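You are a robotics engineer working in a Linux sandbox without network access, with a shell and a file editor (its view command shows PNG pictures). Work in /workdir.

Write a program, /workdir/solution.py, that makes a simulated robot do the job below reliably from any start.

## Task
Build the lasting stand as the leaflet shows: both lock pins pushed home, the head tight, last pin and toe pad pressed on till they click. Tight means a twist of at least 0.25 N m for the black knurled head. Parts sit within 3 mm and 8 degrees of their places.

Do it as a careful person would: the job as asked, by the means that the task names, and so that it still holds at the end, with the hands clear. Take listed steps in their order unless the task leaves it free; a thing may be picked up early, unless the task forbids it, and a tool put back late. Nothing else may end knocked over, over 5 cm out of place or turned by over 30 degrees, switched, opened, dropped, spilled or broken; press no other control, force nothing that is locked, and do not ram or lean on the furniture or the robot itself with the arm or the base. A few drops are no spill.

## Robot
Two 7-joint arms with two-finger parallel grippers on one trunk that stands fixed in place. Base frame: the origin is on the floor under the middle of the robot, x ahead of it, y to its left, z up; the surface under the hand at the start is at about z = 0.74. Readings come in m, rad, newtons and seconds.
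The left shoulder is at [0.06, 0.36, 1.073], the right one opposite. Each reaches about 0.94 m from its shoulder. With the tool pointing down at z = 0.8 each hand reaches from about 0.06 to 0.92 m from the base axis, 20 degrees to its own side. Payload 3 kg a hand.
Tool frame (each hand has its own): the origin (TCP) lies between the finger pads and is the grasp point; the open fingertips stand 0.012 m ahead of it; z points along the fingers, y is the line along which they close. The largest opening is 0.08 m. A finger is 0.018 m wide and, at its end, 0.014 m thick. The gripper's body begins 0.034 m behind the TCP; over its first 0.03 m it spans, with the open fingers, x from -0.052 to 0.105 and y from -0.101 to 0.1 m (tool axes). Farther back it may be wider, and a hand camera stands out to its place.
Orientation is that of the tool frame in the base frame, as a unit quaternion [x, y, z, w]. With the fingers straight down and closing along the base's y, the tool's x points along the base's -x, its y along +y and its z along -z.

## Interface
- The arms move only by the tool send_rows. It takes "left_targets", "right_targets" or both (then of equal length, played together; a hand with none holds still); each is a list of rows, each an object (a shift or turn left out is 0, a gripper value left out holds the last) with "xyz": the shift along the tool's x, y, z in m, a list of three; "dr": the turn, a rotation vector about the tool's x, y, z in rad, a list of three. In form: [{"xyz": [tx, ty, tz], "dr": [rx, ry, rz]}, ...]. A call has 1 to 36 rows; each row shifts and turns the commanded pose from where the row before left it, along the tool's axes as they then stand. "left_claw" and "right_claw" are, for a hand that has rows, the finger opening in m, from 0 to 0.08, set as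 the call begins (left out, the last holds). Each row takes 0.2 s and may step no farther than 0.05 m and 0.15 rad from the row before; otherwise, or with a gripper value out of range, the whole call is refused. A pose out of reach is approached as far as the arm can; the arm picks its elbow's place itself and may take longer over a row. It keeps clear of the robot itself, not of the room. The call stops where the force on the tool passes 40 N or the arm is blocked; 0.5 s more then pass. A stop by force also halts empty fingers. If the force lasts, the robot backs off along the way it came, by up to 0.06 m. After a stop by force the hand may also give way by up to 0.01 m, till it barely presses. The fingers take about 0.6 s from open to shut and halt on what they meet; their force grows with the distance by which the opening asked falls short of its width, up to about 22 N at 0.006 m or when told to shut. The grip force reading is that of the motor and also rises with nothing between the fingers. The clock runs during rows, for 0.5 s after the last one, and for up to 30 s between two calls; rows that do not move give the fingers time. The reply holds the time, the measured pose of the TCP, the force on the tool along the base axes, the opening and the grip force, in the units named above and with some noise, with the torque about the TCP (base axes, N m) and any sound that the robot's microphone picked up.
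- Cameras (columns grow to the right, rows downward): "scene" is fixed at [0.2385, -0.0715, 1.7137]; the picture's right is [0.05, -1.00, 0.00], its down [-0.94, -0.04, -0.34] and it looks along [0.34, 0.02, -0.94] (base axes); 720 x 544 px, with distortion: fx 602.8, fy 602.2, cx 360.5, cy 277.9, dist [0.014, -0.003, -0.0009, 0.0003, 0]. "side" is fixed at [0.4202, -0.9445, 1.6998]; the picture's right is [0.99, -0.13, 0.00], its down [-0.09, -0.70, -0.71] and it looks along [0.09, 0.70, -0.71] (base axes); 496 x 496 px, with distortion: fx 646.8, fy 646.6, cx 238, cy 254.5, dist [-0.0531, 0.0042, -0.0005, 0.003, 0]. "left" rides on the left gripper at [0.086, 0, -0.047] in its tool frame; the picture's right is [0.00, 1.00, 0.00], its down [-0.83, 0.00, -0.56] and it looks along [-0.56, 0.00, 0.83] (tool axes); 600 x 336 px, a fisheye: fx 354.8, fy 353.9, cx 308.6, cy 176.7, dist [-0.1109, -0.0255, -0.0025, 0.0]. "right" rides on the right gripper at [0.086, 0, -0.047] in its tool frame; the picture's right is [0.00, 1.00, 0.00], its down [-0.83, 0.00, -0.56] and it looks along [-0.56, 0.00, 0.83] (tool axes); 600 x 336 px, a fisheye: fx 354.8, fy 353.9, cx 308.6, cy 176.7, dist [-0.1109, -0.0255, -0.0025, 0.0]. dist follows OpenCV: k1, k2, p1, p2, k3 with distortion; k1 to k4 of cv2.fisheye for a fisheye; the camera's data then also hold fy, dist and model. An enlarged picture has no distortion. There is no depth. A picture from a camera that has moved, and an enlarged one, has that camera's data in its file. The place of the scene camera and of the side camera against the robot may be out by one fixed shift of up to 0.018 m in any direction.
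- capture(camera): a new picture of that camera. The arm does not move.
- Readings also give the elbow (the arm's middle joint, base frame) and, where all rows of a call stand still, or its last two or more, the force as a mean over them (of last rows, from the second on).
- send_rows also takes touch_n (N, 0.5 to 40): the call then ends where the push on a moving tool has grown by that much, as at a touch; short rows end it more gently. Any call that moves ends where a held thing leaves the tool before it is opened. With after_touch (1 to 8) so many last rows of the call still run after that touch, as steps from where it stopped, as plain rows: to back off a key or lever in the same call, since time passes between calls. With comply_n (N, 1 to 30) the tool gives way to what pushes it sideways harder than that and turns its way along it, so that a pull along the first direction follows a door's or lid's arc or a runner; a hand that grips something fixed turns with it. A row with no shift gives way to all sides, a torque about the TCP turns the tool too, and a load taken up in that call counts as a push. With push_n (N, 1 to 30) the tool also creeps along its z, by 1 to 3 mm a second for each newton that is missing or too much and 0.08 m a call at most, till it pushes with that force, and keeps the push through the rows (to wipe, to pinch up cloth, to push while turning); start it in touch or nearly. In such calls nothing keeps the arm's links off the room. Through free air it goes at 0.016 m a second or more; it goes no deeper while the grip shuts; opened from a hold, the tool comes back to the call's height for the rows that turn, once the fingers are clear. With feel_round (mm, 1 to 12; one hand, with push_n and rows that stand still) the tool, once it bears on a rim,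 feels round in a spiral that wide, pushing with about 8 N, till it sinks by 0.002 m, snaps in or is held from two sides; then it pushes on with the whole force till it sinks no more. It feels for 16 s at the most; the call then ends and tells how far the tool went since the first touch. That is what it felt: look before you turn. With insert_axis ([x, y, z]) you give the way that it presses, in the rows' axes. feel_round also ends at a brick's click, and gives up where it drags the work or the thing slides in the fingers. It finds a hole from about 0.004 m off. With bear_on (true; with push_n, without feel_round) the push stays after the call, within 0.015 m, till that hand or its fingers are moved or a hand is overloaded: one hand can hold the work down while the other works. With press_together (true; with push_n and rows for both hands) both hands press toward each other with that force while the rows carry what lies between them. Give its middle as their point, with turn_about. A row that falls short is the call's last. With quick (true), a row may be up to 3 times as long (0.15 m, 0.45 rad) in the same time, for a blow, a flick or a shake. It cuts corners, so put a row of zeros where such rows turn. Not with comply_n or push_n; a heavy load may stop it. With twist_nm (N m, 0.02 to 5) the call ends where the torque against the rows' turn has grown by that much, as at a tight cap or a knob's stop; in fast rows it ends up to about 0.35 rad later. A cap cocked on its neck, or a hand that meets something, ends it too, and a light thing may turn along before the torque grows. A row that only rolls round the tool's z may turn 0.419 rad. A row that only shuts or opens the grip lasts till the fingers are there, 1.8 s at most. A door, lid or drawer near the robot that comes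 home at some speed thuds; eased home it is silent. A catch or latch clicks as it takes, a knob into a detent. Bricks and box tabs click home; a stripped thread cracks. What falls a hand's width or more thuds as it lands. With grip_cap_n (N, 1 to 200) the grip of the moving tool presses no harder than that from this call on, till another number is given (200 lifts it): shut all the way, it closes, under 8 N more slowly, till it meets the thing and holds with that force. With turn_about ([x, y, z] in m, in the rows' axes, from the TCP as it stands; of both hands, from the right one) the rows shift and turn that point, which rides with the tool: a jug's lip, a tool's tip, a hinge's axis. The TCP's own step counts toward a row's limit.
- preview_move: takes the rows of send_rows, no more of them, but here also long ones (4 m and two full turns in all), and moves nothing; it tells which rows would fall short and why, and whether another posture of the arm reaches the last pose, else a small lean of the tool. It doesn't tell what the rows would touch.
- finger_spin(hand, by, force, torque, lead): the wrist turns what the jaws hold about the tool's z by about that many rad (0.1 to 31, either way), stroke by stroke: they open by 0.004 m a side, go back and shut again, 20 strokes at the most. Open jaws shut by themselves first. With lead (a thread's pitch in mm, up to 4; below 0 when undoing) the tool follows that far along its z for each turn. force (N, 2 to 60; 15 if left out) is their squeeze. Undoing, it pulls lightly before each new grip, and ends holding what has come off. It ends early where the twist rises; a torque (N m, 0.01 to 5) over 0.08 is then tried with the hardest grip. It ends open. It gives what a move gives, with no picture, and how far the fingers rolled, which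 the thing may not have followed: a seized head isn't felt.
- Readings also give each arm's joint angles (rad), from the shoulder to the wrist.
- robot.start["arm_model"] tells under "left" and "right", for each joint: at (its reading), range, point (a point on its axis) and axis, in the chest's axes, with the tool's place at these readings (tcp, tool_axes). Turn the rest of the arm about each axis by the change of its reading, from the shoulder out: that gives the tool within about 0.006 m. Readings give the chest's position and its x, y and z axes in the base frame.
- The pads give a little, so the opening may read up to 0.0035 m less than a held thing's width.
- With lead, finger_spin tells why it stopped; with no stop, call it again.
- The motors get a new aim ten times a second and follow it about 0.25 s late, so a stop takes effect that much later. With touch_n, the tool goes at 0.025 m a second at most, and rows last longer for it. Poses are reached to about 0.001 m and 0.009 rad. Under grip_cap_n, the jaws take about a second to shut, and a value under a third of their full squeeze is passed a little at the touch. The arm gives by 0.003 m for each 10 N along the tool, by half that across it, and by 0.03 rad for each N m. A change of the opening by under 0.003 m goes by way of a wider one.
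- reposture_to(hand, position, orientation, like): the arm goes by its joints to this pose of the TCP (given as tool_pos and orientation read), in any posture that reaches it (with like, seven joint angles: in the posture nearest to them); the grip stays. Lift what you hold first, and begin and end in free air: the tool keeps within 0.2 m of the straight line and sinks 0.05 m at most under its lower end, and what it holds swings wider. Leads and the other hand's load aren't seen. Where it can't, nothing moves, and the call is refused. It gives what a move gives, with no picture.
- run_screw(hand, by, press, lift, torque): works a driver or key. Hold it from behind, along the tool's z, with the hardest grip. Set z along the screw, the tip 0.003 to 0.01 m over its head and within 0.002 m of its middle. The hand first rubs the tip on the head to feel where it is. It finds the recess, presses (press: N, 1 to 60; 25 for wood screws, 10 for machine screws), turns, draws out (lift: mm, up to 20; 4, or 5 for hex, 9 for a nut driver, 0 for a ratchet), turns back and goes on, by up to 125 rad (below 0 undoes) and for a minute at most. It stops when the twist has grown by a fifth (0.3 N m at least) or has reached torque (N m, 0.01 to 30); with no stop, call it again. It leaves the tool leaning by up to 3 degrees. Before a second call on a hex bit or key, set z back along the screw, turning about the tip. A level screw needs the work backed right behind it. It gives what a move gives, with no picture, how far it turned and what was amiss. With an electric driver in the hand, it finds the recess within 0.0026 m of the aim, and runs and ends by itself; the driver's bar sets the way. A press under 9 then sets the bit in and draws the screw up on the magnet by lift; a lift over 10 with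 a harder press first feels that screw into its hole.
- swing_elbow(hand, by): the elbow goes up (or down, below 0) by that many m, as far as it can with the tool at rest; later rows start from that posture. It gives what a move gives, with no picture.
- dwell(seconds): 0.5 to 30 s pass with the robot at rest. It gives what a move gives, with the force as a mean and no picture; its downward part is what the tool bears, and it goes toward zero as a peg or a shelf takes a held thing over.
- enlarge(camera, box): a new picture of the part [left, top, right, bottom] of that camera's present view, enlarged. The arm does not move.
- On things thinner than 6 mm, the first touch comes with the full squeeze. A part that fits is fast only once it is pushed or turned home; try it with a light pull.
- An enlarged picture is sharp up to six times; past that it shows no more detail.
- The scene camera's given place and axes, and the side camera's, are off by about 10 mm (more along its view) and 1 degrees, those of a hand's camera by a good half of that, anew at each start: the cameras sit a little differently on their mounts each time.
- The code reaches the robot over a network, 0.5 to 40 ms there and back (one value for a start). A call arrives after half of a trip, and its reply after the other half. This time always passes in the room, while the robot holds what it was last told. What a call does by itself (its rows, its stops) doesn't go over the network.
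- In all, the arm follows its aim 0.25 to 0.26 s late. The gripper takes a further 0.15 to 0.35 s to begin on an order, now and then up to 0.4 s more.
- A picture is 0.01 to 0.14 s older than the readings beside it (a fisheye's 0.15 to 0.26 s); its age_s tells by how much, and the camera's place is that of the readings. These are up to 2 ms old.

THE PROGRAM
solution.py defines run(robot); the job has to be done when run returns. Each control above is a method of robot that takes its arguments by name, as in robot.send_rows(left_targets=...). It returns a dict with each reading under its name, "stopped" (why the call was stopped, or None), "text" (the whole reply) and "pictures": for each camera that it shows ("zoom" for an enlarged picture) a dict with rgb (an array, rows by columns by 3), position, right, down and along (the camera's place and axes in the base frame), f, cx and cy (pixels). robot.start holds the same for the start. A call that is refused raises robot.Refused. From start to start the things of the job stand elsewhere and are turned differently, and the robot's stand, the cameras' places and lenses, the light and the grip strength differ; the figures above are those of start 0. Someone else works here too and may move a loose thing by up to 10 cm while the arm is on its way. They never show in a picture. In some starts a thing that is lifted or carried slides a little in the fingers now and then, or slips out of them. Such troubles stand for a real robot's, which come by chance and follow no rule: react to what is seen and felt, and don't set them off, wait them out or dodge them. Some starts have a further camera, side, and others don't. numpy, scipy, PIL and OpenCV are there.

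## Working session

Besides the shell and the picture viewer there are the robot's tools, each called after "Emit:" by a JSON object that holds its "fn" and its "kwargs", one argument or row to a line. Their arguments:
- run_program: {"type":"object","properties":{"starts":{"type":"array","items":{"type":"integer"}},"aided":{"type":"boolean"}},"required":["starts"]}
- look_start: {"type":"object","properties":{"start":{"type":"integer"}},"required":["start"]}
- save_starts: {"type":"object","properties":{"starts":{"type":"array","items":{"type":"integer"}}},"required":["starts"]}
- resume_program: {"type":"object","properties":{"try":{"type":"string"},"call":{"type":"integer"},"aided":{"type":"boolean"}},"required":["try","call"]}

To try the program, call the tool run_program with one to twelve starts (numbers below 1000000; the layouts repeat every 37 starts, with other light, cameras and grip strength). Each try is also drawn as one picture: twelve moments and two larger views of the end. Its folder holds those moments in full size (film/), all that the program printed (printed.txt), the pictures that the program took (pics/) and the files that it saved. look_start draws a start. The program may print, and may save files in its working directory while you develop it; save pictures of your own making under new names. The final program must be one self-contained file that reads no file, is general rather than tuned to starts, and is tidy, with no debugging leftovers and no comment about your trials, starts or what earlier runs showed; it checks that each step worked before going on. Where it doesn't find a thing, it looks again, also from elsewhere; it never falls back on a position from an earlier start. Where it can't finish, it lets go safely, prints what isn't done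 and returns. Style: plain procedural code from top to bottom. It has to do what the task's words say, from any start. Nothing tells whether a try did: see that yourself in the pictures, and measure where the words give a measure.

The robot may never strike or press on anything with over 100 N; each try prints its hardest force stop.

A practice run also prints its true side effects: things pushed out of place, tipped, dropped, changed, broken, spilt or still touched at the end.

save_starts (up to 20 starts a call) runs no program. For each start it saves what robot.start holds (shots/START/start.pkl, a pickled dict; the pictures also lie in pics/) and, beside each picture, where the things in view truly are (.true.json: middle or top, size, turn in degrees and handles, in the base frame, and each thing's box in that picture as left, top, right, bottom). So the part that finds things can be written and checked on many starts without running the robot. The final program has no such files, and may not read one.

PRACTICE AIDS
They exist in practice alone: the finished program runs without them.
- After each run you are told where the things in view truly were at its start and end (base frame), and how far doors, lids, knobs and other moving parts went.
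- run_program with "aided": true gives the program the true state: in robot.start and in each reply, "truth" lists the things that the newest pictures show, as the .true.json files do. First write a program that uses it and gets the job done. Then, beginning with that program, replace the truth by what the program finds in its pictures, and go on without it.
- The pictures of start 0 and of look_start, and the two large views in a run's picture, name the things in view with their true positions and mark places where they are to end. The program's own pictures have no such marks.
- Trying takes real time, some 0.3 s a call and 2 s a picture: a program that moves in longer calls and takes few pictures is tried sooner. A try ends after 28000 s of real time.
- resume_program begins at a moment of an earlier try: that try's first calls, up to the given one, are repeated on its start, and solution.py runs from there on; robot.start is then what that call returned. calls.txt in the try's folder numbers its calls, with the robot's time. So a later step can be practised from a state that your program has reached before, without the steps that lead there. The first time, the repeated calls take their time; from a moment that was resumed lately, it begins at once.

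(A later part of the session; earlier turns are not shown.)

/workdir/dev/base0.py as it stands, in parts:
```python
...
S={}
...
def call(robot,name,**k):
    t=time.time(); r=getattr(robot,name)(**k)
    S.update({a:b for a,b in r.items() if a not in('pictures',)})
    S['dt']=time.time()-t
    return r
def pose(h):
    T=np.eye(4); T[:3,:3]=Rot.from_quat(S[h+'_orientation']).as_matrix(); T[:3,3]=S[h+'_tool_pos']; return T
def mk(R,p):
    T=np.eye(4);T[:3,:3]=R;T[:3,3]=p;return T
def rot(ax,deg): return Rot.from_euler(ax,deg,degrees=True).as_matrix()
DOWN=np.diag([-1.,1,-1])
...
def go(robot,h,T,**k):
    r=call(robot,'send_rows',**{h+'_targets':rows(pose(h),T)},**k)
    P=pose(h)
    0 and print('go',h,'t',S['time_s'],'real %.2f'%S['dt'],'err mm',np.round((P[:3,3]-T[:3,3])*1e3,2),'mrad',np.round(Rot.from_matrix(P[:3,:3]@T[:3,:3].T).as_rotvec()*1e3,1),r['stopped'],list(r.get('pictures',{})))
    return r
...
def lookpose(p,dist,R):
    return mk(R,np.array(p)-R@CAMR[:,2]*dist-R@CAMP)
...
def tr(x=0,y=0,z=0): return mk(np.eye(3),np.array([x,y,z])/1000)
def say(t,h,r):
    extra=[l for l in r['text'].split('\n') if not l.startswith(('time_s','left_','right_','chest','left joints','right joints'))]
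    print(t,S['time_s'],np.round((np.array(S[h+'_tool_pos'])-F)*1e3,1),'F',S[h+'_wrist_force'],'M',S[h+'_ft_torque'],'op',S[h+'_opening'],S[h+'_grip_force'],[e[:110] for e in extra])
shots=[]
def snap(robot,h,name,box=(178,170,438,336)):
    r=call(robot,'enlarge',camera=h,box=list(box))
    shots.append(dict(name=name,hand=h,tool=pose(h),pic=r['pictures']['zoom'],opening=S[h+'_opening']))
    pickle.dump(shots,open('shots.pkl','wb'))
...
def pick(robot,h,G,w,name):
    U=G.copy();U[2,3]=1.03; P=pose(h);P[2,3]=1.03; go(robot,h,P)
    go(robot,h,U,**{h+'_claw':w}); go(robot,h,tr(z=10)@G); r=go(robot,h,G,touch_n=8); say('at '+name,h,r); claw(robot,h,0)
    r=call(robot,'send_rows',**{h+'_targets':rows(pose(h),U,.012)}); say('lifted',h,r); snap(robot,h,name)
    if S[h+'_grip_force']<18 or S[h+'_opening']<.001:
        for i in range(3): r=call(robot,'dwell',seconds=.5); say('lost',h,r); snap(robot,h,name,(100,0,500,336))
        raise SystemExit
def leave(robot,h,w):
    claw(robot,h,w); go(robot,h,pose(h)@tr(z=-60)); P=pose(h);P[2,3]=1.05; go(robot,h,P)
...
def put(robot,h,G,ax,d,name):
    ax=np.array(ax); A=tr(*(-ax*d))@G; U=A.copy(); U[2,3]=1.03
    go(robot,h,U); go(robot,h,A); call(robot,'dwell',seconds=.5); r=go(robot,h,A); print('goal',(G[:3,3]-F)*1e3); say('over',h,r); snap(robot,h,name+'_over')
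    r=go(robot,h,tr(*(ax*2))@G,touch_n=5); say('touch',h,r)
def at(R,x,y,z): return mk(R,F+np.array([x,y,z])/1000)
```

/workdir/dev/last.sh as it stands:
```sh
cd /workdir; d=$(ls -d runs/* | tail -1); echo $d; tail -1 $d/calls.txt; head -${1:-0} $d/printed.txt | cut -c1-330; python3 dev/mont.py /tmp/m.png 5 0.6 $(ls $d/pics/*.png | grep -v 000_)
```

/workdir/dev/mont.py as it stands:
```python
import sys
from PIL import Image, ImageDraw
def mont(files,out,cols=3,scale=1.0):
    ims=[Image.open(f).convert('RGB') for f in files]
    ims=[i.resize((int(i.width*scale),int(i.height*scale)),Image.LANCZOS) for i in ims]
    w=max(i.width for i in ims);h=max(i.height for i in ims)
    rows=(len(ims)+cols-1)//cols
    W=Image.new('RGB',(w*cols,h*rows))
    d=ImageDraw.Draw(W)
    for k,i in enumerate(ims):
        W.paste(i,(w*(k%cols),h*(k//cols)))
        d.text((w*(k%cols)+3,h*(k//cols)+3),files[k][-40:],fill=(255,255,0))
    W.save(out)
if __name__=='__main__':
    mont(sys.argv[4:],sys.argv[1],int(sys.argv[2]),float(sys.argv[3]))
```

Emit:
{"fn": "resume_program", "kwargs": {
  "try": "010_start74",
  "call": 37,
  "aided": true
}}

```text
start 74: the program ran to its end; ended at 170 s after 52 calls; force stops 0; side effects: none; picture: runs/012_start74/film.png
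truly, at the start (base frame, m): steel column middle [0.467, 0.146, 0.823], turned 48.0 degrees; red lock pin middle [0.525, -0.22, 0.765], turned -90.0 degrees; yellow tack holder middle [0.601, 0.175, 0.765], turned 82.0 degrees; brass height ring middle [0.472, 0.282, 0.76], turned -149.0 degrees; blue toe arm middle [0.474, -0.007, 0.775], turned -74.0 degrees; square toe post middle [0.69, -0.23, 0.801], turned -90.0 degrees; white lock pin middle [0.52, -0.29, 0.765], turned -90.0 degrees; black knurled head middle [0.628, -0.218, 0.77], turned -131.0 degrees; steel last pin middle [0.69, -0.33, 0.792], turned -90.0 degrees; rubber toe pad middle [0.55, -0.376, 0.763], turned 124.0 degrees; green cast foot middle [0.625, -0.029, 0.785], turned -90.0 degrees; stand kit board middle [0.605, -0.03, 0.759], turned -90.0 degrees; black heel top piece middle [0.708, -0.457, 0.759], turned 0.0 degrees; stand leaflet middle [0.938, 0.101, 0.873], turned -79.0 degrees
truly, at the end (base frame, m): steel column middle [0.625, 0.014, 0.846], turned 90.0 degrees; red lock pin middle [0.606, 0.015, 0.8], turned -91.0 degrees; yellow tack holder middle [0.625, 0.05, 0.868], turned -90.0 degrees; brass height ring middle [0.625, 0.013, 0.872], turned -150.0 degrees; blue toe arm middle [0.625, -0.061, 0.895], turned -90.0 degrees; square toe post middle [0.69, -0.23, 0.801], turned -90.0 degrees; white lock pin middle [0.52, -0.29, 0.765], turned -90.0 degrees; black knurled head middle [0.628, -0.218, 0.77], turned -131.0 degrees; steel last pin middle [0.69, -0.33, 0.792], turned -90.0 degrees; rubber toe pad middle [0.55, -0.376, 0.763], turned 124.0 degrees; black heel top piece middle [0.708, -0.457, 0.759], turned 0.0 degrees; orange heel lift middle [0.703, -0.538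, 0.758], turned 0.0 degrees; left-foot cork filler middle [0.814, -0.456, 0.757], turned 0.0 degrees; stand kit board middle [0.605, -0.03, 0.759], turned -90.0 degrees; cream heel lift middle [0.783, -0.538, 0.758], turned 0.0 degrees
at holder 81.3 [-31.7 105.1  19.3] F [0.3, -0.5, 0.6] M [0.03, 0.05, 0.06] op 0.0197 0.1 []
claw 82.5 [-31.7 105.2  19. ] F [0.1, -1.1, 0.1] M [0.01, -0.01, -0.02] op 0.004 37.1 []
lifted 87.6 [-30.6 105.6 276.4] F [-0.7, 0.0, -1.2] M [-0.02, 0.03, 0.03] op 0.0039 37.1 []
goal [  0.   92.5 121. ]
over 99.4 [ -0.3  92.9 184. ] F [-0.9, -0.1, -1.6] M [0.04, 0.0, -0.02] op 0.0039 36.6 []
touch 102.7 [  0.6  91.3 125.3] F [-0.9, 0.8, 1.6] M [-0.15, 0.02, -0.04] op 0.004 36.8 ['stopped in row 4 (left hand): the force on the tool changed by as much as was asked; the commanded pose now li']
claw 103.8 [  0.   91.8 125.9] F [-0.1, -0.3, 1.1] M [-0.13, 0.0, 0.01] op 0.0199 0.0 []
at ring 119.3 [-152.7  267.1   18.3] F [0.4, 0.1, 0.1] M [-0.01, -0.01, -0.01] op 0.0601 0.0 []
claw 120.9 [-152.8  267.2   18.3] F [-1.2, 0.7, 0.2] M [0.01, -0.01, 0.02] op 0.039 36.9 []
lifted 126.1 [-152.8  267.8  275.2] F [0.3, 0.0, -0.4] M [0.01, -0.01, 0.01] op 0.039 36.8 []
goal [  0.   0. 129.]
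over 132.5 [  0.3   0.  179.1] F [-0.2, 0.2, -1.3] M [-0.03, -0.01, 0.0] op 0.039 37.0 []
touch 135.4 [  0.2  -0.3 130.4] F [1.4, 0.7, 0.5] M [0.03, 0.0, 0.01] op 0.039 36.8 ['stopped in row 3 (left hand): the force on the tool changed by as much as was asked; the commanded pose now li']
claw 136.5 [ -0.7  -0.8 130.4] F [0.4, -0.1, -1.5] M [0.03, 0.01, 0.02] op 0.0499 0.0 []
at arm 147.2 [-151.4  -23.7   15. ] F [0.9, -0.2, -0.6] M [-0.02, 0.02, -0.01] op 0.0451 0.0 []
claw 148.9 [-151.3  -23.9   15.1] F [0.2, 0.2, -1.0] M [-0.14, -0.02, -0.02] op 0.0219 37.4 []
lifted 154.0 [-151.   -22.5  276.5] F [-0.2, -0.4, -2.4] M [0.0, -0.03, -0.01] op 0.0219 37.3 []
goal [  0. -75. 139.]
over 159.4 [ -0.1 -75.3 180.5] F [0.6, 0.0, -2.7] M [0.07, 0.01, 0.04] op 0.0219 36.6 []
touch 162.0 [ -0.3 -74.7 138.9] F [0.2, 0.7, -2.0] M [0.06, -0.01, -0.05] op 0.0219 37.0 ['stopped in row 3 (left hand): the force on the tool changed by as much as was asked; the commanded pose now li']
claw 163.2 [ -1.1 -75.5 139.3] F [0.2, -0.3, -0.3] M [-0.01, -0.02, 0.01] op 0.0449 0.1 []
```

```bash
cd /workdir && bash dev/last.sh 30
```

```text
runs/012_start74
89 170.2 s capture
at holder 81.3 [-31.7 105.1  19.3] F [0.3, -0.5, 0.6] M [0.03, 0.05, 0.06] op 0.0197 0.1 []
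claw 82.5 [-31.7 105.2  19. ] F [0.1, -1.1, 0.1] M [0.01, -0.01, -0.02] op 0.004 37.1 []
lifted 87.6 [-30.6 105.6 276.4] F [-0.7, 0.0, -1.2] M [-0.02, 0.03, 0.03] op 0.0039 37.1 []
goal [  0.   92.5 121. ]
over 99.4 [ -0.3  92.9 184. ] F [-0.9, -0.1, -1.6] M [0.04, 0.0, -0.02] op 0.0039 36.6 []
touch 102.7 [  0.6  91.3 125.3] F [-0.9, 0.8, 1.6] M [-0.15, 0.02, -0.04] op 0.004 36.8 ['stopped in row 4 (left hand): the force on the tool changed by as much as was asked; the commanded pose now li']
claw 103.8 [  0.   91.8 125.9] F [-0.1, -0.3, 1.1] M [-0.13, 0.0, 0.01] op 0.0199 0.0 []
at ring 119.3 [-152.7  267.1   18.3] F [0.4, 0.1, 0.1] M [-0.01, -0.01, -0.01] op 0.0601 0.0 []
claw 120.9 [-152.8  267.2   18.3] F [-1.2, 0.7, 0.2] M [0.01, -0.01, 0.02] op 0.039 36.9 []
lifted 126.1 [-152.8  267.8  275.2] F [0.3, 0.0, -0.4] M [0.01, -0.01, 0.01] op 0.039 36.8 []
goal [  0.   0. 129.]
over 132.5 [  0.3   0.  179.1] F [-0.2, 0.2, -1.3] M [-0.03, -0.01, 0.0] op 0.039 37.0 []
touch 135.4 [  0.2  -0.3 130.4] F [1.4, 0.7, 0.5] M [0.03, 0.0, 0.01] op 0.039 36.8 ['stopped in row 3 (left hand): the force on the tool changed by as much as was asked; the commanded pose now li']
claw 136.5 [ -0.7  -0.8 130.4] F [0.4, -0.1, -1.5] M [0.03, 0.01, 0.02] op 0.0499 0.0 []
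at arm 147.2 [-151.4  -23.7   15. ] F [0.9, -0.2, -0.6] M [-0.02, 0.02, -0.01] op 0.0451 0.0 []
claw 148.9 [-151.3  -23.9   15.1] F [0.2, 0.2, -1.0] M [-0.14, -0.02, -0.02] op 0.0219 37.4 []
lifted 154.0 [-151.   -22.5  276.5] F [-0.2, -0.4, -2.4] M [0.0, -0.03, -0.01] op 0.0219 37.3 []
goal [  0. -75. 139.]
over 159.4 [ -0.1 -75.3 180.5] F [0.6, 0.0, -2.7] M [0.07, 0.01, 0.04] op 0.0219 36.6 []
touch 162.0 [ -0.3 -74.7 138.9] F [0.2, 0.7, -2.0] M [0.06, -0.01, -0.05] op 0.0219 37.0 ['stopped in row 3 (left hand): the force on the tool changed by as much as was asked; the commanded pose now li']
claw 163.2 [ -1.1 -75.5 139.3] F [0.2, -0.3, -0.3] M [-0.01, -0.02, 0.01] op 0.0449 0.1 []
```

View /tmp/m.png

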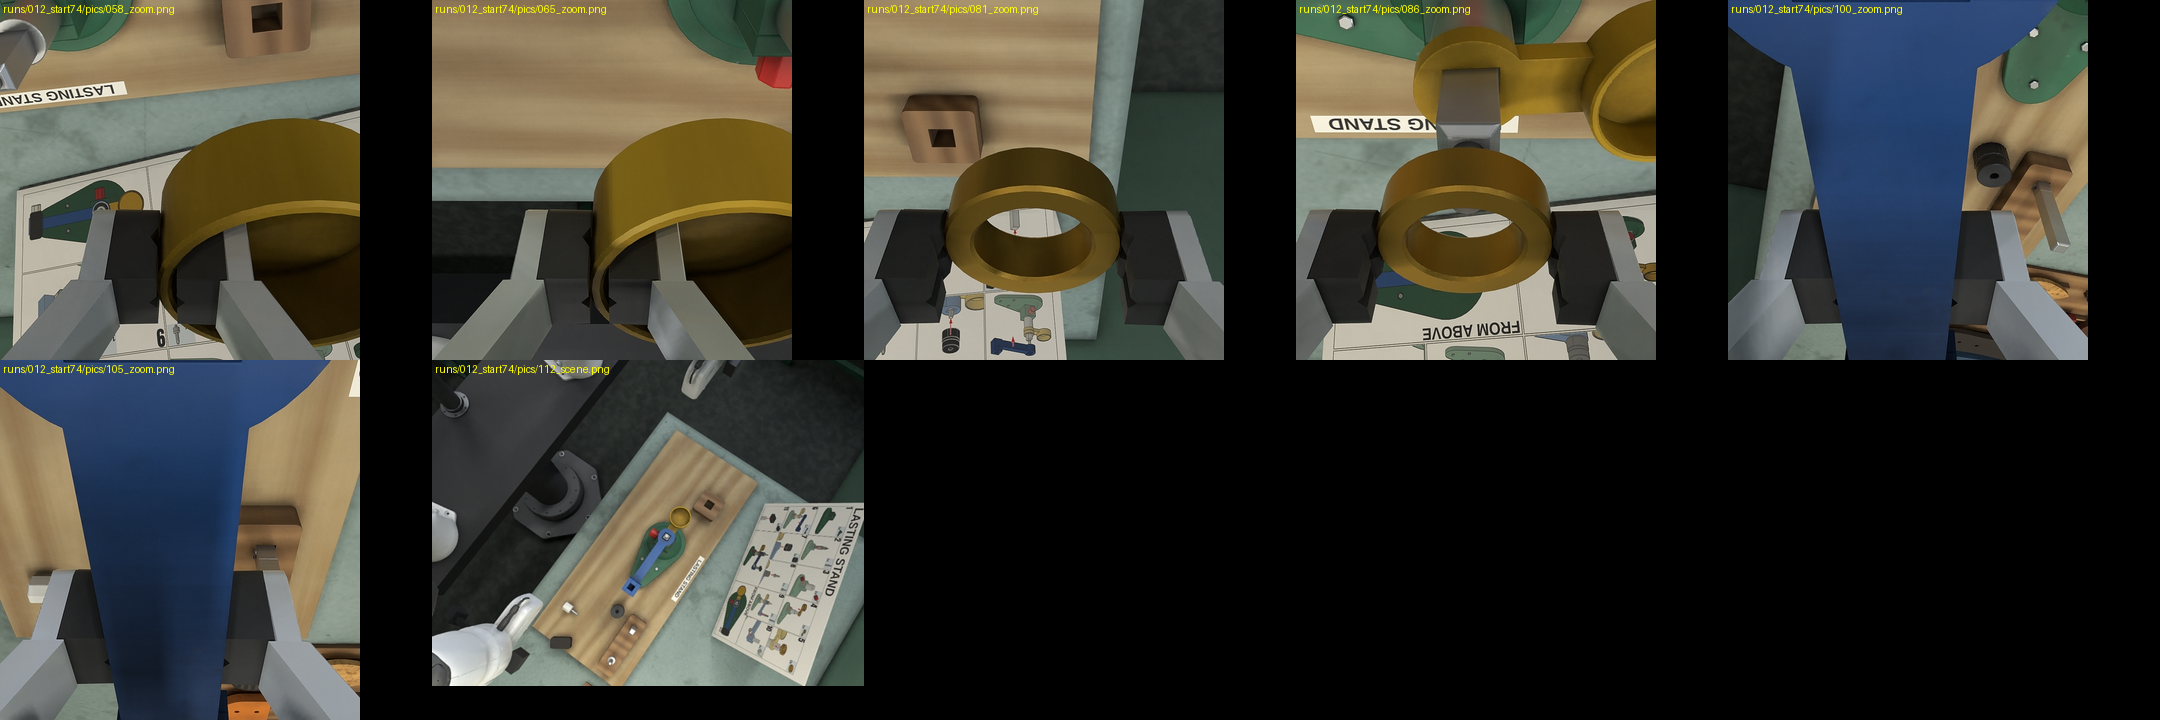

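```bash
cd /workdir && sed -i "s/\[e\[:110\] for e in extra\]/[e[:260] for e in extra]/" dev/base0.py && cp dev/base0.py solution.py && cat >> solution.py <<'EOF'
def tru(robot,*names):
    r=robot.capture(camera='side')
    for t in r['truth'] if isinstance(r['truth'],list) else r['truth']['things']:
        if any(n in t['name'] for n in names): print('   T',t['name'],np.round((np.array(t['centre'])-F)*1e3,1),t['yaw'],t['tilt'])
def run(robot):
    S.update(robot.start); D=[0,0,-1]
    h='right'
    pick(robot,h,mk(DOWN,[.628,-.218,.754+.024]),.05,'head')
    put(robot,h,at(DOWN,0,0,146+24),D,20,'head'); tru(robot,'head','foot')
    for i in range(2):
        r=call(robot,'finger_spin',hand=h,by=31,force=20,torque=.35,lead=1.5); say('spin',h,r); tru(robot,'head','foot','column','toe arm'); snap(robot,h,'spun')
EOF
```

```text
(no output)
```

Emit:
{"fn": "resume_program", "kwargs": {
  "try": "012_start74",
  "call": 88,
  "aided": true
}}

```text
start 74: the program ran to its end; ended at 185 s after 13 calls; force stops 1, the hardest at 56 N; side effects: none; picture: runs/013_start74/film.png
truly, at the start (base frame, m): steel column middle [0.467, 0.146, 0.823], turned 48.0 degrees; red lock pin middle [0.525, -0.22, 0.765], turned -90.0 degrees; yellow tack holder middle [0.601, 0.175, 0.765], turned 82.0 degrees; brass height ring middle [0.472, 0.282, 0.76], turned -149.0 degrees; blue toe arm middle [0.474, -0.007, 0.775], turned -74.0 degrees; square toe post middle [0.69, -0.23, 0.801], turned -90.0 degrees; white lock pin middle [0.52, -0.29, 0.765], turned -90.0 degrees; black knurled head middle [0.628, -0.218, 0.77], turned -131.0 degrees; steel last pin middle [0.69, -0.33, 0.792], turned -90.0 degrees; rubber toe pad middle [0.55, -0.376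, 0.763], turned 124.0 degrees; green cast foot middle [0.625, -0.029, 0.785], turned -90.0 degrees; stand kit board middle [0.605, -0.03, 0.759], turned -90.0 degrees; black heel top piece middle [0.708, -0.457, 0.759], turned 0.0 degrees; stand leaflet middle [0.938, 0.101, 0.873], turned -79.0 degrees
truly, at the end (base frame, m): steel column middle [0.625, 0.014, 0.846], turned 90.0 degrees; red lock pin middle [0.606, 0.015, 0.8], turned -91.0 degrees; yellow tack holder middle [0.625, 0.051, 0.868], turned -90.0 degrees; brass height ring middle [0.625, 0.014, 0.872], turned -149.0 degrees; blue toe arm middle [0.625, -0.061, 0.895], turned -90.0 degrees; square toe post middle [0.69, -0.23, 0.801], turned -90.0 degrees; white lock pin middle [0.52, -0.29, 0.765], turned -90.0 degrees; black knurled head middle [0.628, -0.218, 0.77], turned -131.0 degrees; steel last pin middle [0.69, -0.33, 0.792], turned -90.0 degrees; rubber toe pad middle [0.55, -0.376, 0.763], turned 124.0 degrees; stand kit board middle [0.605, -0.03, 0.759], turned -90.0 degrees; green cast foot middle [0.625, -0.029, 0.785], turned -90.0 degrees; black heel top piece middle [0.708, -0.457, 0.759], turned 0.0 degrees; left-foot cork filler middle [0.814, -0.456, 0.757], turned 0.0 degrees; orange heel lift middle [0.703, -0.538, 0.758], turned 0.0 degrees; cream heel lift middle [0.783, -0.538, 0.758], turned 0.0 degrees
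at head 176.8 [   7.  -232.5  108.6] F [1.7, -2.2, 4.3] M [0.52, 0.04, -0.08] op 0.0505 0.0 ['stops so far: 1, the hardest at 56 N', "stopped in row 1 (right hand): the force on the tool changed by as much as was asked; the commanded pose now lies on the row's line, as far along as the tool got"]
claw 178.2 [   7.1 -233.   109. ] F [2.2, -1.4, 6.9] M [0.64, 0.1, -0.17] op 0.0 28.8 ['stops so far: 1, the hardest at 56 N']
lifted 181.7 [   3.1 -228.9  274.3] F [-0.9, -0.1, -0.8] M [0.03, 0.01, 0.02] op 0.0 28.8 ['stops so far: 1, the hardest at 56 N']
lost 182.8 [   3.1 -228.9  274.1] F [-0.6, 0.0, -0.8] M [0.02, -0.01, -0.02] op 0.0 28.3 ['stops so far: 1, the hardest at 56 N']
lost 183.8 [   3.1 -228.9  274.1] F [-0.8, 0.0, 0.3] M [0.03, -0.03, 0.01] op 0.0 28.4 ['stops so far: 1, the hardest at 56 N']
lost 184.9 [   3.1 -228.9  274.1] F [0.3, 0.1, 0.2] M [-0.01, 0.0, 0.01] op 0.0 28.4 ['stops so far: 1, the hardest at 56 N']
```

```bash
cd /workdir && bash dev/last.sh 0
```

```text
runs/013_start74
101 184.9 s enlarge
```

View /tmp/m.png

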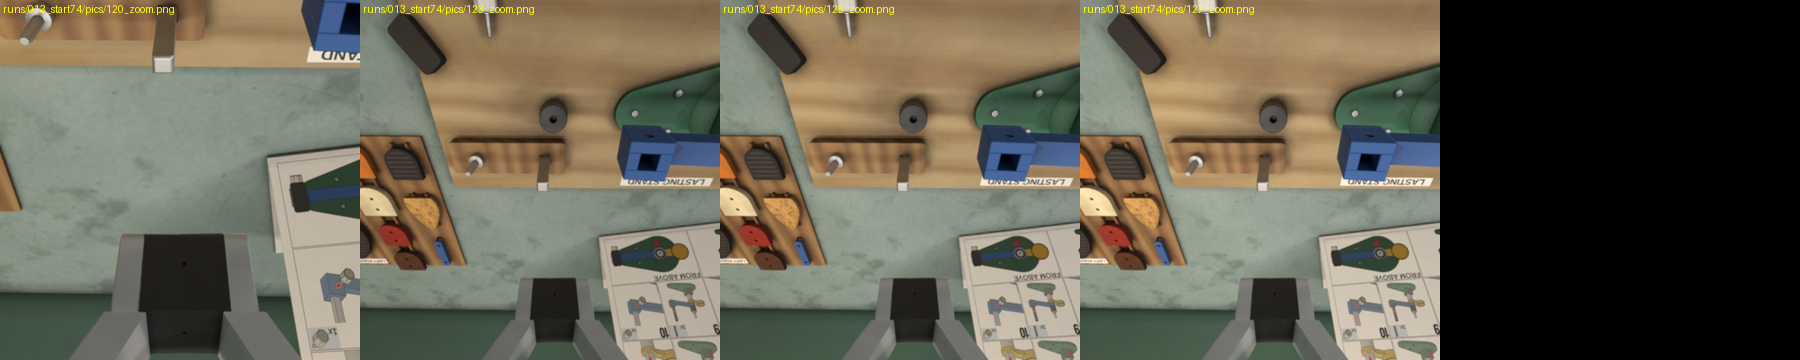

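```bash
cd /workdir && sed -i "s/pick(robot,h,mk(DOWN,\[.628/pick(robot,h,mk(rot('z',38)@DOWN,[.628/" solution.py
```

```text
(no output)
```

Emit:
{"fn": "resume_program", "kwargs": {
  "try": "012_start74",
  "call": 88,
  "aided": true
}}

```text
start 74: the program ran to its end; ended at 323 s after 20 calls; force stops 0; side effects: none; picture: runs/014_start74/film.png
truly, at the start (base frame, m): steel column middle [0.467, 0.146, 0.823], turned 48.0 degrees; red lock pin middle [0.525, -0.22, 0.765], turned -90.0 degrees; yellow tack holder middle [0.601, 0.175, 0.765], turned 82.0 degrees; brass height ring middle [0.472, 0.282, 0.76], turned -149.0 degrees; blue toe arm middle [0.474, -0.007, 0.775], turned -74.0 degrees; square toe post middle [0.69, -0.23, 0.801], turned -90.0 degrees; white lock pin middle [0.52, -0.29, 0.765], turned -90.0 degrees; black knurled head middle [0.628, -0.218, 0.77], turned -131.0 degrees; steel last pin middle [0.69, -0.33, 0.792], turned -90.0 degrees; rubber toe pad middle [0.55, -0.376, 0.763], turned 124.0 degrees; green cast foot middle [0.625, -0.029, 0.785], turned -90.0 degrees; stand kit board middle [0.605, -0.03, 0.759], turned -90.0 degrees; black heel top piece middle [0.708, -0.457, 0.759], turned 0.0 degrees; stand leaflet middle [0.938, 0.101, 0.873], turned -79.0 degrees
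truly, at the end (base frame, m): steel column middle [0.626, 0.015, 0.846], turned 89.0 degrees; red lock pin middle [0.606, 0.016, 0.799], turned -91.0 degrees; yellow tack holder middle [0.627, 0.052, 0.868], turned -92.0 degrees; brass height ring middle [0.626, 0.015, 0.872], turned -152.0 degrees; blue toe arm middle [0.624, -0.059, 0.896], turned -91.0 degrees; square toe post middle [0.69, -0.23, 0.801], turned -90.0 degrees; white lock pin middle [0.52, -0.29, 0.765], turned -90.0 degrees; black knurled head middle [0.626, 0.014, 0.918], turned 128.0 degrees; steel last pin middle [0.69, -0.33, 0.792], turned -90.0 degrees; rubber toe pad middle [0.55, -0.376, 0.763], turned 124.0 degrees; green cast foot middle [0.625, -0.029, 0.785], turned -90.0 degrees; stand kit board middle [0.605, -0.03, 0.759], turned -90.0 degrees; stand leaflet middle [0.938, 0.101, 0.873], turned -79.0 degrees
at head 176.8 [   3.4 -232.3   23.9] F [-0.2, -0.3, 1.0] M [-0.01, 0.03, -0.03] op 0.0503 0.2 []
claw 178.4 [   3.3 -232.3   23.8] F [0.2, -0.1, 1.2] M [0.01, 0.0, -0.01] op 0.0366 37.0 []
lifted 183.6 [   3.1 -233.3  275.7] F [0.0, -0.3, -1.9] M [0.02, 0.03, 0.01] op 0.0366 36.6 []
goal [  0.   0. 170.]
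over 189.8 [  0.3  -0.3 189.8] F [-0.4, -0.8, -1.8] M [-0.03, -0.01, 0.02] op 0.0366 36.8 []
touch 191.0 [  0.1   0.  184.4] F [-0.4, 1.1, -1.6] M [0.02, 0.0, 0.01] op 0.0366 37.2 ["stopped in row 2 (right hand): the force on the tool changed by as much as was asked; the commanded pose now lies on the row's line, as far along as the tool got"]
   T black knurled head [  0.   0. 177.] -168.0 0
   T green cast foot [  0. -44.  31.] -90.0 0
spin 255.9 [  1.   -1.2 181.4] F [1.3, 0.9, 0.0] M [-0.01, -0.01, -0.04] op 0.0565 0.1 ['fingers rolled: 16.581', 'strokes: 6']
   T steel column [ 0.  0. 92.] 89.0 1
   T blue toe arm [ -1. -75. 141.] -91.0 4
   T black knurled head [  0.  -1. 168.] -31.0 1
   T green cast foot [  0. -44.  31.] -90.0 0
spin 322.6 [  0.7  -1.2 177.9] F [0.9, -0.5, 0.0] M [-0.03, 0.0, 0.03] op 0.0545 0.0 ['fingers rolled: 16.057', 'strokes: 6']
   T steel column [ 1.  0. 92.] 89.0 1
   T blue toe arm [ -1. -74. 142.] -91.0 3
   T black knurled head [  1.  -1. 164.] 128.0 1
   T green cast foot [  0. -44.  31.] -90.0 0
```

```bash
cd /workdir && bash dev/last.sh 0
```

```text
runs/014_start74
108 322.6 s enlarge
```

View /tmp/m.png

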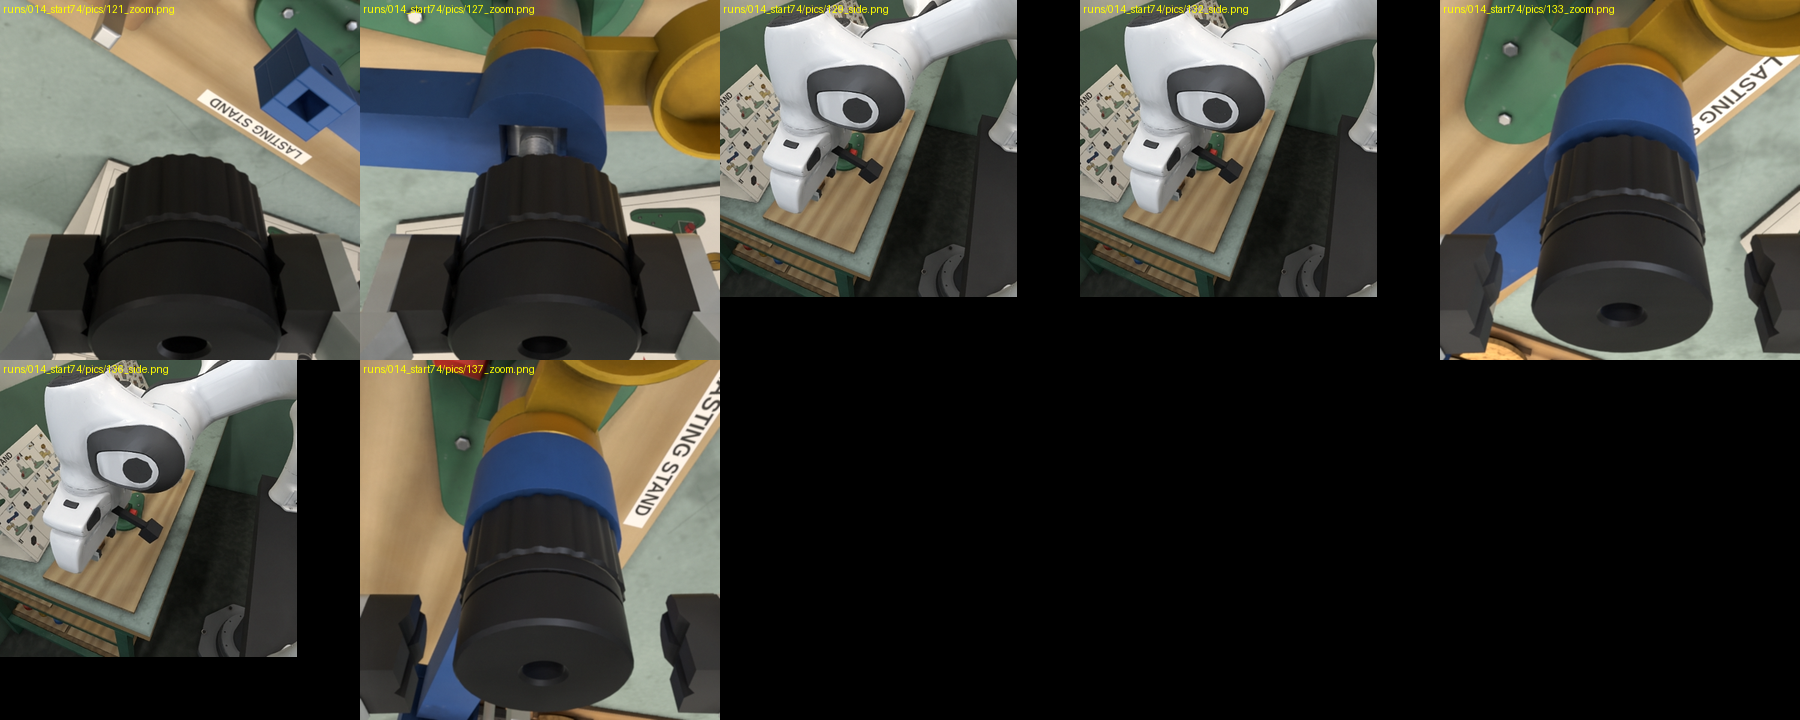

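```bash
cd /workdir && cat >> dev/base0.py <<'EOF'
def tru(robot,*names):
    r=robot.capture(camera='side')
    for t in r['truth'] if isinstance(r['truth'],list) else r['truth']['things']:
        if any(n in t['name'] for n in names): print('   T',t['name'],np.round((np.array(t['centre'])-F)*1e3,1),t['yaw'],t['tilt'])
EOF
cp dev/base0.py solution.py && cat >> solution.py <<'EOF'
def run(robot):
    S.update(robot.start); D=[0,0,-1]
    h='right'
    for i in range(1):
        r=call(robot,'finger_spin',hand=h,by=31,force=20,torque=.35,lead=1.5); print(r['text']); print({k:v for k,v in r.items() if not k.startswith(('left','right','text','truth'))}); say('spin',h,r); tru(robot,'head','foot','column','toe arm'); snap(robot,h,'spun')
EOF
tail -8 runs/014_start74/calls.txt
```

```text
101 191.0 s send_rows
102 191.0 s capture
103 255.9 s finger_spin
104 256.0 s capture
105 256.0 s enlarge
106 322.6 s finger_spin
107 322.6 s capture
108 322.6 s enlarge
```

Emit:
{"fn": "resume_program", "kwargs": {
  "try": "014_start74",
  "call": 106,
  "aided": true
}}

```text
start 74: the program ran to its end; ended at 372 s after 3 calls; force stops 0; side effects: none; picture: runs/015_start74/film.png
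truly, at the start (base frame, m): steel column middle [0.467, 0.146, 0.823], turned 48.0 degrees; red lock pin middle [0.525, -0.22, 0.765], turned -90.0 degrees; yellow tack holder middle [0.601, 0.175, 0.765], turned 82.0 degrees; brass height ring middle [0.472, 0.282, 0.76], turned -149.0 degrees; blue toe arm middle [0.474, -0.007, 0.775], turned -74.0 degrees; square toe post middle [0.69, -0.23, 0.801], turned -90.0 degrees; white lock pin middle [0.52, -0.29, 0.765], turned -90.0 degrees; black knurled head middle [0.628, -0.218, 0.77], turned -131.0 degrees; steel last pin middle [0.69, -0.33, 0.792], turned -90.0 degrees; rubber toe pad middle [0.55, -0.376, 0.763], turned 124.0 degrees; green cast foot middle [0.625, -0.029, 0.785], turned -90.0 degrees; stand kit board middle [0.605, -0.03, 0.759], turned -90.0 degrees; black heel top piece middle [0.708, -0.457, 0.759], turned 0.0 degrees; stand leaflet middle [0.938, 0.101, 0.873], turned -79.0 degrees
truly, at the end (base frame, m): steel column middle [0.625, 0.015, 0.845], turned 91.0 degrees; red lock pin middle [0.606, 0.015, 0.799], turned -91.0 degrees; yellow tack holder middle [0.625, 0.052, 0.867], turned -90.0 degrees; brass height ring middle [0.626, 0.015, 0.872], turned -150.0 degrees; blue toe arm middle [0.626, -0.058, 0.899], turned -90.0 degrees; square toe post middle [0.69, -0.23, 0.801], turned -90.0 degrees; white lock pin middle [0.52, -0.29, 0.765], turned -90.0 degrees; black knurled head middle [0.625, 0.015, 0.916], turned 33.0 degrees; steel last pin middle [0.69, -0.33, 0.792], turned -90.0 degrees; rubber toe pad middle [0.55, -0.376, 0.763], turned 124.0 degrees; green cast foot middle [0.625, -0.029, 0.785], turned -90.0 degrees; stand kit board middle [0.605, -0.03, 0.759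], turned -90.0 degrees; stand leaflet middle [0.938, 0.101, 0.873], turned -79.0 degrees
time_s: 372.3
left_tool_pos: [0.5007, 0.3508, 1.0502]
left_orientation: [0.002, 1.0, -0.001, -0.001]
left_wrist_force: [-0.2, 0.3, 0.1]
left_mean force: [0.17, 0.01, -0.08]
left_ft_torque: [0.01, 0.02, 0.02]
left_opening: 0.0452
left_grip_force: 0.1
left_joint angles: [-0.274, -0.307, 0.283, 2.445, 0.103, 0.997, -0.065]
left_elbow: [0.0465, 0.3334, 1.3964]
right_tool_pos: [0.6256, 0.0151, 0.9305]
right_orientation: [-0.334, 0.943, 0.005, 0.001]
right_wrist_force: [0.0, -0.5, 0.4]
right_mean force: [-0.15, 0.15, -0.01]
right_ft_torque: [-0.02, -0.03, 0.01]
right_opening: 0.0547
right_grip_force: 0.0
right_joint angles: [0.38, 0.553, 0.237, 1.672, -0.143, 0.93, -0.012]
right_elbow: [0.2718, -0.2555, 1.3013]
chest position: [-0.0002, -0.0, 1.0729]
chest axes: [[1.0, 0.0, 0.0], [0.0, 1.0, 0.0], [0.0, 0.0, 1.0]]
fingers rolled: 8.133
strokes: 5
stopped: the twist at the wrist rose to the torque asked for
{'stopped': 'the twist at the wrist rose to the torque asked for', 'time_s': 372.3, 'chest position': [-0.0002, -0.0, 1.0729], 'chest axes': [[1.0, 0.0, 0.0], [0.0, 1.0, 0.0], [0.0, 0.0, 1.0]], 'fingers rolled': 8.133, 'strokes': 5, 'pictures': {}}
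spin 372.3 [  0.6   0.1 176.5] F [0.0, -0.5, 0.4] M [-0.02, -0.03, 0.01] op 0.0547 0.0 ['fingers rolled: 8.133', 'strokes: 5', 'stopped: the twist at the wrist rose to the torque asked for']
   T steel column [ 0.  0. 91.] 91.0 0
   T blue toe arm [  1. -73. 145.] -90.0 0
   T black knurled head [  0.   0. 162.] 33.0 0
   T green cast foot [  0. -44.  31.] -90.0 0
```

```bash
cd /workdir && cp dev/base0.py solution.py && cat >> solution.py <<'EOF'
def show(robot,name,R,dz):
    p=np.array([.5,-.1,1.12])
    go(robot,'right',mk(R,p))
    L=lookpose(p+R[:,2]*dz,.19,rot('z',-90)@rot('y',-25)@DOWN)
    go(robot,'left',L,left_claw=.08); call(robot,'dwell',seconds=.5)
    snap(robot,'left',name,(238,106,378,246)); shots[-1]['other']=pose('right')
    go(robot,'left',mk(rot('z',-90)@DOWN,[.5,.4,1.1]))
def run(robot):
    S.update(robot.start); D=[0,0,-1]
    h='right'
    leave(robot,h,.06)
    pick(robot,h,at(rot('z',90)@DOWN,65,-345,45),.03,'last')
    show(robot,'last_under',rot('z',90)@rot('y',-60)@DOWN,.02)
    put(robot,h,at(rot('z',90)@DOWN,0,0,169+34),D,20,'last'); tru(robot,'last')
    for n in (10,15,20,25,30,35):
        r=go(robot,h,tr(z=-12)@pose(h),touch_n=n); say('press%d'%n,h,r)
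        if 'click' in r['text']: break
    tru(robot,'last','foot')
    leave(robot,h,.03)
    pick(robot,h,at(rot('z',90)@DOWN,65,-245,86),.03,'post')
    show(robot,'post_under',rot('z',90)@rot('y',-20)@DOWN@rot('z',50),.06)
    put(robot,h,at(rot('z',90)@DOWN,0,-150,130+86),D,45,'post'); tru(robot,'post','foot')
    leave(robot,h,.03)
    R=rot('y',-28)@DOWN
    pick(robot,h,at(R,-105-16,-305,11+5),.04,'white')
    put(robot,h,at(R,-17-16,-150,152+5),[1,0,0],30,'white'); snap(robot,h,'white_in'); leave(robot,h,.04); tru(robot,'post','foot','white')
    pick(robot,h,mk(rot('z',124-90)@DOWN,[.55,-.376,.754+.015]),.05,'pad')
    show(robot,'pad_under',rot('z',90)@rot('y',-80)@DOWN,.01)
    put(robot,h,at(DOWN,0,-150,215+15),D,20,'pad'); tru(robot,'pad')
    for n in (10,15,20,25,30,35):
        r=go(robot,h,tr(z=-12)@pose(h),touch_n=n); say('press%d'%n,h,r); tru(robot,'pad','foot')
        if 'click' in r['text']: break
    leave(robot,h,.05); tru(robot,'pad','foot')
EOF
tail -4 runs/015_start74/calls.txt
```

```text
106 322.6 s finger_spin
107 372.3 s finger_spin
108 372.3 s capture
109 372.3 s enlarge
```

Emit:
{"fn": "resume_program", "kwargs": {
  "try": "015_start74",
  "call": 107,
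  "aided": true
}}

```text
start 74: the program ran to its end; ended at 529 s after 107 calls; force stops 2, the hardest at 45 N; side effects: none; picture: runs/016_start74/film.png
truly, at the start (base frame, m): steel column middle [0.467, 0.146, 0.823], turned 48.0 degrees; red lock pin middle [0.525, -0.22, 0.765], turned -90.0 degrees; yellow tack holder middle [0.601, 0.175, 0.765], turned 82.0 degrees; brass height ring middle [0.472, 0.282, 0.76], turned -149.0 degrees; blue toe arm middle [0.474, -0.007, 0.775], turned -74.0 degrees; square toe post middle [0.69, -0.23, 0.801], turned -90.0 degrees; white lock pin middle [0.52, -0.29, 0.765], turned -90.0 degrees; black knurled head middle [0.628, -0.218, 0.77], turned -131.0 degrees; steel last pin middle [0.69, -0.33, 0.792], turned -90.0 degrees; rubber toe pad middle [0.55, -0.376, 0.763], turned 124.0 degrees; green cast foot middle [0.625, -0.029, 0.785], turned -90.0 degrees; stand kit board middle [0.605, -0.03, 0.759], turned -90.0 degrees; black heel top piece middle [0.708, -0.457, 0.759], turned 0.0 degrees; stand leaflet middle [0.938, 0.101, 0.873], turned -79.0 degrees
truly, at the end (base frame, m): steel column middle [0.626, 0.014, 0.846], turned 90.0 degrees; red lock pin middle [0.606, 0.016, 0.799], turned -91.0 degrees; yellow tack holder middle [0.627, 0.051, 0.868], turned -91.0 degrees; brass height ring middle [0.626, 0.014, 0.872], turned -151.0 degrees; blue toe arm middle [0.626, -0.06, 0.898], turned -91.0 degrees; square toe post middle [0.625, -0.137, 0.928], turned -91.0 degrees; white lock pin middle [0.605, -0.136, 0.902], turned -92.0 degrees; black knurled head middle [0.626, 0.013, 0.916], turned 32.0 degrees; steel last pin middle [0.626, 0.012, 0.95], turned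 -90.0 degrees; rubber toe pad middle [0.627, -0.129, 0.98], turned 96.0 degrees; green cast foot middle [0.625, -0.028, 0.785], turned -90.0 degrees; stand kit board middle [0.605, -0.03, 0.759], turned -90.0 degrees; black heel top piece middle [0.708, -0.457, 0.759], turned 0.0 degrees; stand leaflet middle [0.938, 0.101, 0.873], turned -79.0 degrees
[0.03, 0.04, 0.03] op 0.029 36.9 ['stops so far: 1, the hardest at 42 N', "stopped in row 2 (right hand): the force on the tool changed by as much as was asked; the commanded pose now lies on the row's line, as far along as the tool got"]
   T rubber toe pad [   0. -149.  231.] 90.0 0
   T green cast foot [  0. -43.  31.] -90.0 0
   T left-foot cork filler [ 189. -471.    3.] 0.0 0
press15 519.8 [  -0.1 -150.1  236.4] F [0.2, -1.0, 2.8] M [-0.06, 0.0, -0.03] op 0.029 37.2 ['stops so far: 1, the hardest at 42 N', "stopped in row 2 (right hand): the force on the tool changed by as much as was asked; the commanded pose now lies on the row's line, as far along as the tool got"]
   T rubber toe pad [  -1. -150.  231.] 90.0 0
   T green cast foot [  0. -43.  31.] -90.0 0
   T left-foot cork filler [ 189. -471.    3.] 0.0 0
press20 521.1 [   0.5 -149.5  236.4] F [-0.4, -0.4, 4.4] M [-0.06, 0.02, 0.0] op 0.029 36.6 ['stops so far: 1, the hardest at 42 N', "stopped in row 2 (right hand): the force on the tool changed by as much as was asked; the commanded pose now lies on the row's line, as far along as the tool got"]
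   T rubber toe pad [   0. -149.  230.] 90.0 0
   T green cast foot [  0. -43.  31.] -90.0 0
   T left-foot cork filler [ 189. -471.    3.] 0.0 0
press25 522.1 [   1.5 -149.   235.3] F [-2.2, -3.9, 27.0] M [-0.29, 0.07, 0.01] op 0.029 36.7 ['stops so far: 1, the hardest at 42 N']
   T rubber toe pad [   1. -149.  229.] 90.0 0
   T green cast foot [  0. -43.  31.] -90.0 0
   T left-foot cork filler [ 189. -471.    3.] 0.0 0
press30 523.2 [   2.7 -148.8  235.7] F [-0.5, 0.4, 7.0] M [-0.05, 0.08, 0.01] op 0.029 35.9 ['stops so far: 2, the hardest at 45 N', 'stopped in row 2 (right hand): the force on the tool passed its limit at 45 N (the readings are from after the stop); the commanded pose is now the measured one']
   T rubber toe pad [   2. -149.  230.] 90.0 1
   T green cast foot [  0. -43.  31.] -90.0 0
   T left-foot cork filler [ 189. -471.    3.] 0.0 0
press35 524.2 [   3.  -148.7  234.7] F [-1.9, -2.2, 29.5] M [-0.23, 0.2, 0.01] op 0.029 36.4 ['stops so far: 2, the hardest at 45 N']
   T rubber toe pad [   2. -149.  229.] 90.0 2
   T green cast foot [  0. -43.  31.] -90.0 0
   T left-foot cork filler [ 189. -471.    3.] 0.0 0
claw 526.7 [   2.7 -148.7  235.6] F [-0.3, 0.7, 0.6] M [0.02, 0.02, 0.01] op 0.0498 0.0 ['stops so far: 2, the hardest at 45 N']
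   T rubber toe pad [   2. -144.  226.] 96.0 36
   T green cast foot [  0. -43.  31.] -90.0 0
```

```bash
cd /workdir && bash dev/last.sh 22
```

```text
runs/016_start74
214 528.9 s capture
claw 373.4 [  0.4   0.1 176.4] F [0.6, 0.2, -0.1] M [0.0, -0.02, 0.02] op 0.0597 0.1 []
at last 383.1 [  65.2 -345.3   44.4] F [-0.5, 0.3, -0.3] M [-0.01, 0.0, 0.0] op 0.0296 0.1 []
claw 384.3 [  65.3 -344.8   45.3] F [-1.0, 0.0, 1.7] M [0.03, -0.04, 0.01] op 0.0092 37.0 []
lifted 389.0 [  64.7 -345.2  275.1] F [0.3, -0.5, -0.8] M [0.0, 0.01, -0.02] op 0.0092 36.8 []
goal [  0.   0. 203.]
over 407.2 [ -0.3   0.5 223.4] F [0.4, -0.5, -0.2] M [0.0, 0.02, 0.02] op 0.0092 37.0 []
touch 408.8 [  0.1   0.1 208.2] F [0.0, -0.2, -2.9] M [-0.01, -0.01, 0.0] op 0.0092 36.4 ["stopped in row 2 (right hand): the force on the tool changed by as much as was asked; the commanded pose now lies on the row's line, as far along as the tool got"]
   T steel last pin [  0.   0. 201.] -89.0 1
press10 410.0 [  0.    0.2 205.9] F [0.7, -1.5, -3.5] M [-0.01, 0.01, 0.03] op 0.0092 36.9 ["stopped in row 2 (right hand): the force on the tool changed by as much as was asked; the commanded pose now lies on the row's line, as far along as the tool got"]
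press15 411.0 [  0.    0.4 203.1] F [-1.8, -1.9, 11.8] M [-0.02, 0.09, -0.01] op 0.0092 36.7 ['heard: snap']
press20 412.4 [  0.3   0.4 203.1] F [-0.4, -0.6, 0.3] M [0.02, 0.01, 0.0] op 0.0092 36.8 ["stopped in row 2 (right hand): the force on the tool changed by as much as was asked; the commanded pose now lies on the row's line, as far along as the tool got"]
press25 413.4 [  0.3   0.5 203. ] F [-2.2, -3.3, 20.2] M [0.02, 0.13, 0.0] op 0.0092 37.1 []
press30 414.6 [  1.    0.6 202.9] F [-3.4, -2.5, 3.8] M [-0.05, 0.12, -0.01] op 0.0092 37.2 ['stops so far: 1, the hardest at 42 N', 'stopped in row 2 (right hand): the force on the tool passed its limit at 42 N (the readings are from after the stop); the commanded pose is now the measured one']
press35 415.6 [  1.4   1.4 203.1] F [-5.1, -5.6, 23.0] M [-0.17, 0.3, -0.02] op 0.0092 37.0 ['stops so far: 1, the hardest at 42 N']
   T steel last pin [  1.   1. 196.] -90.0 0
   T green cast foot [  0. -43.  31.] -90.0 0
claw 418.0 [  0.5   0.5 202.9] F [-0.2, -0.1, 0.1] M [0.0, -0.03, 0.02] op 0.0302 0.0 ['stops so far: 1, the hardest at 42 N']
at post 426.8 [  64.5 -244.7   86. ] F [-0.1, -0.6, -0.4] M [0.03, -0.01, 0.0] op 0.0302 0.0 ['stops so far: 1, the hardest at 42 N']
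claw 427.9 [  65.3 -244.5   85.9] F [0.0, 0.2, 0.4] M [0.02, -0.01, 0.02] op 0.0136 36.9 ['stops so far: 1, the hardest at 42 N']
lifted 431.8 [  65.6 -244.6  275.7] F [-0.5, -0.4, -0.5] M [0.0, -0.02, -0.03] op 0.0136 37.2 ['stops so far: 1, the hardest at 42 N']
goal [   0. -150.  216.]
over 448.3 [  -0.1 -150.   260.6] F [0.2, 0.2, -2.0] M [0.0, -0.01, -0.01] op 0.0136 37.0 ['stops so far: 1, the hardest at 42 N']
```

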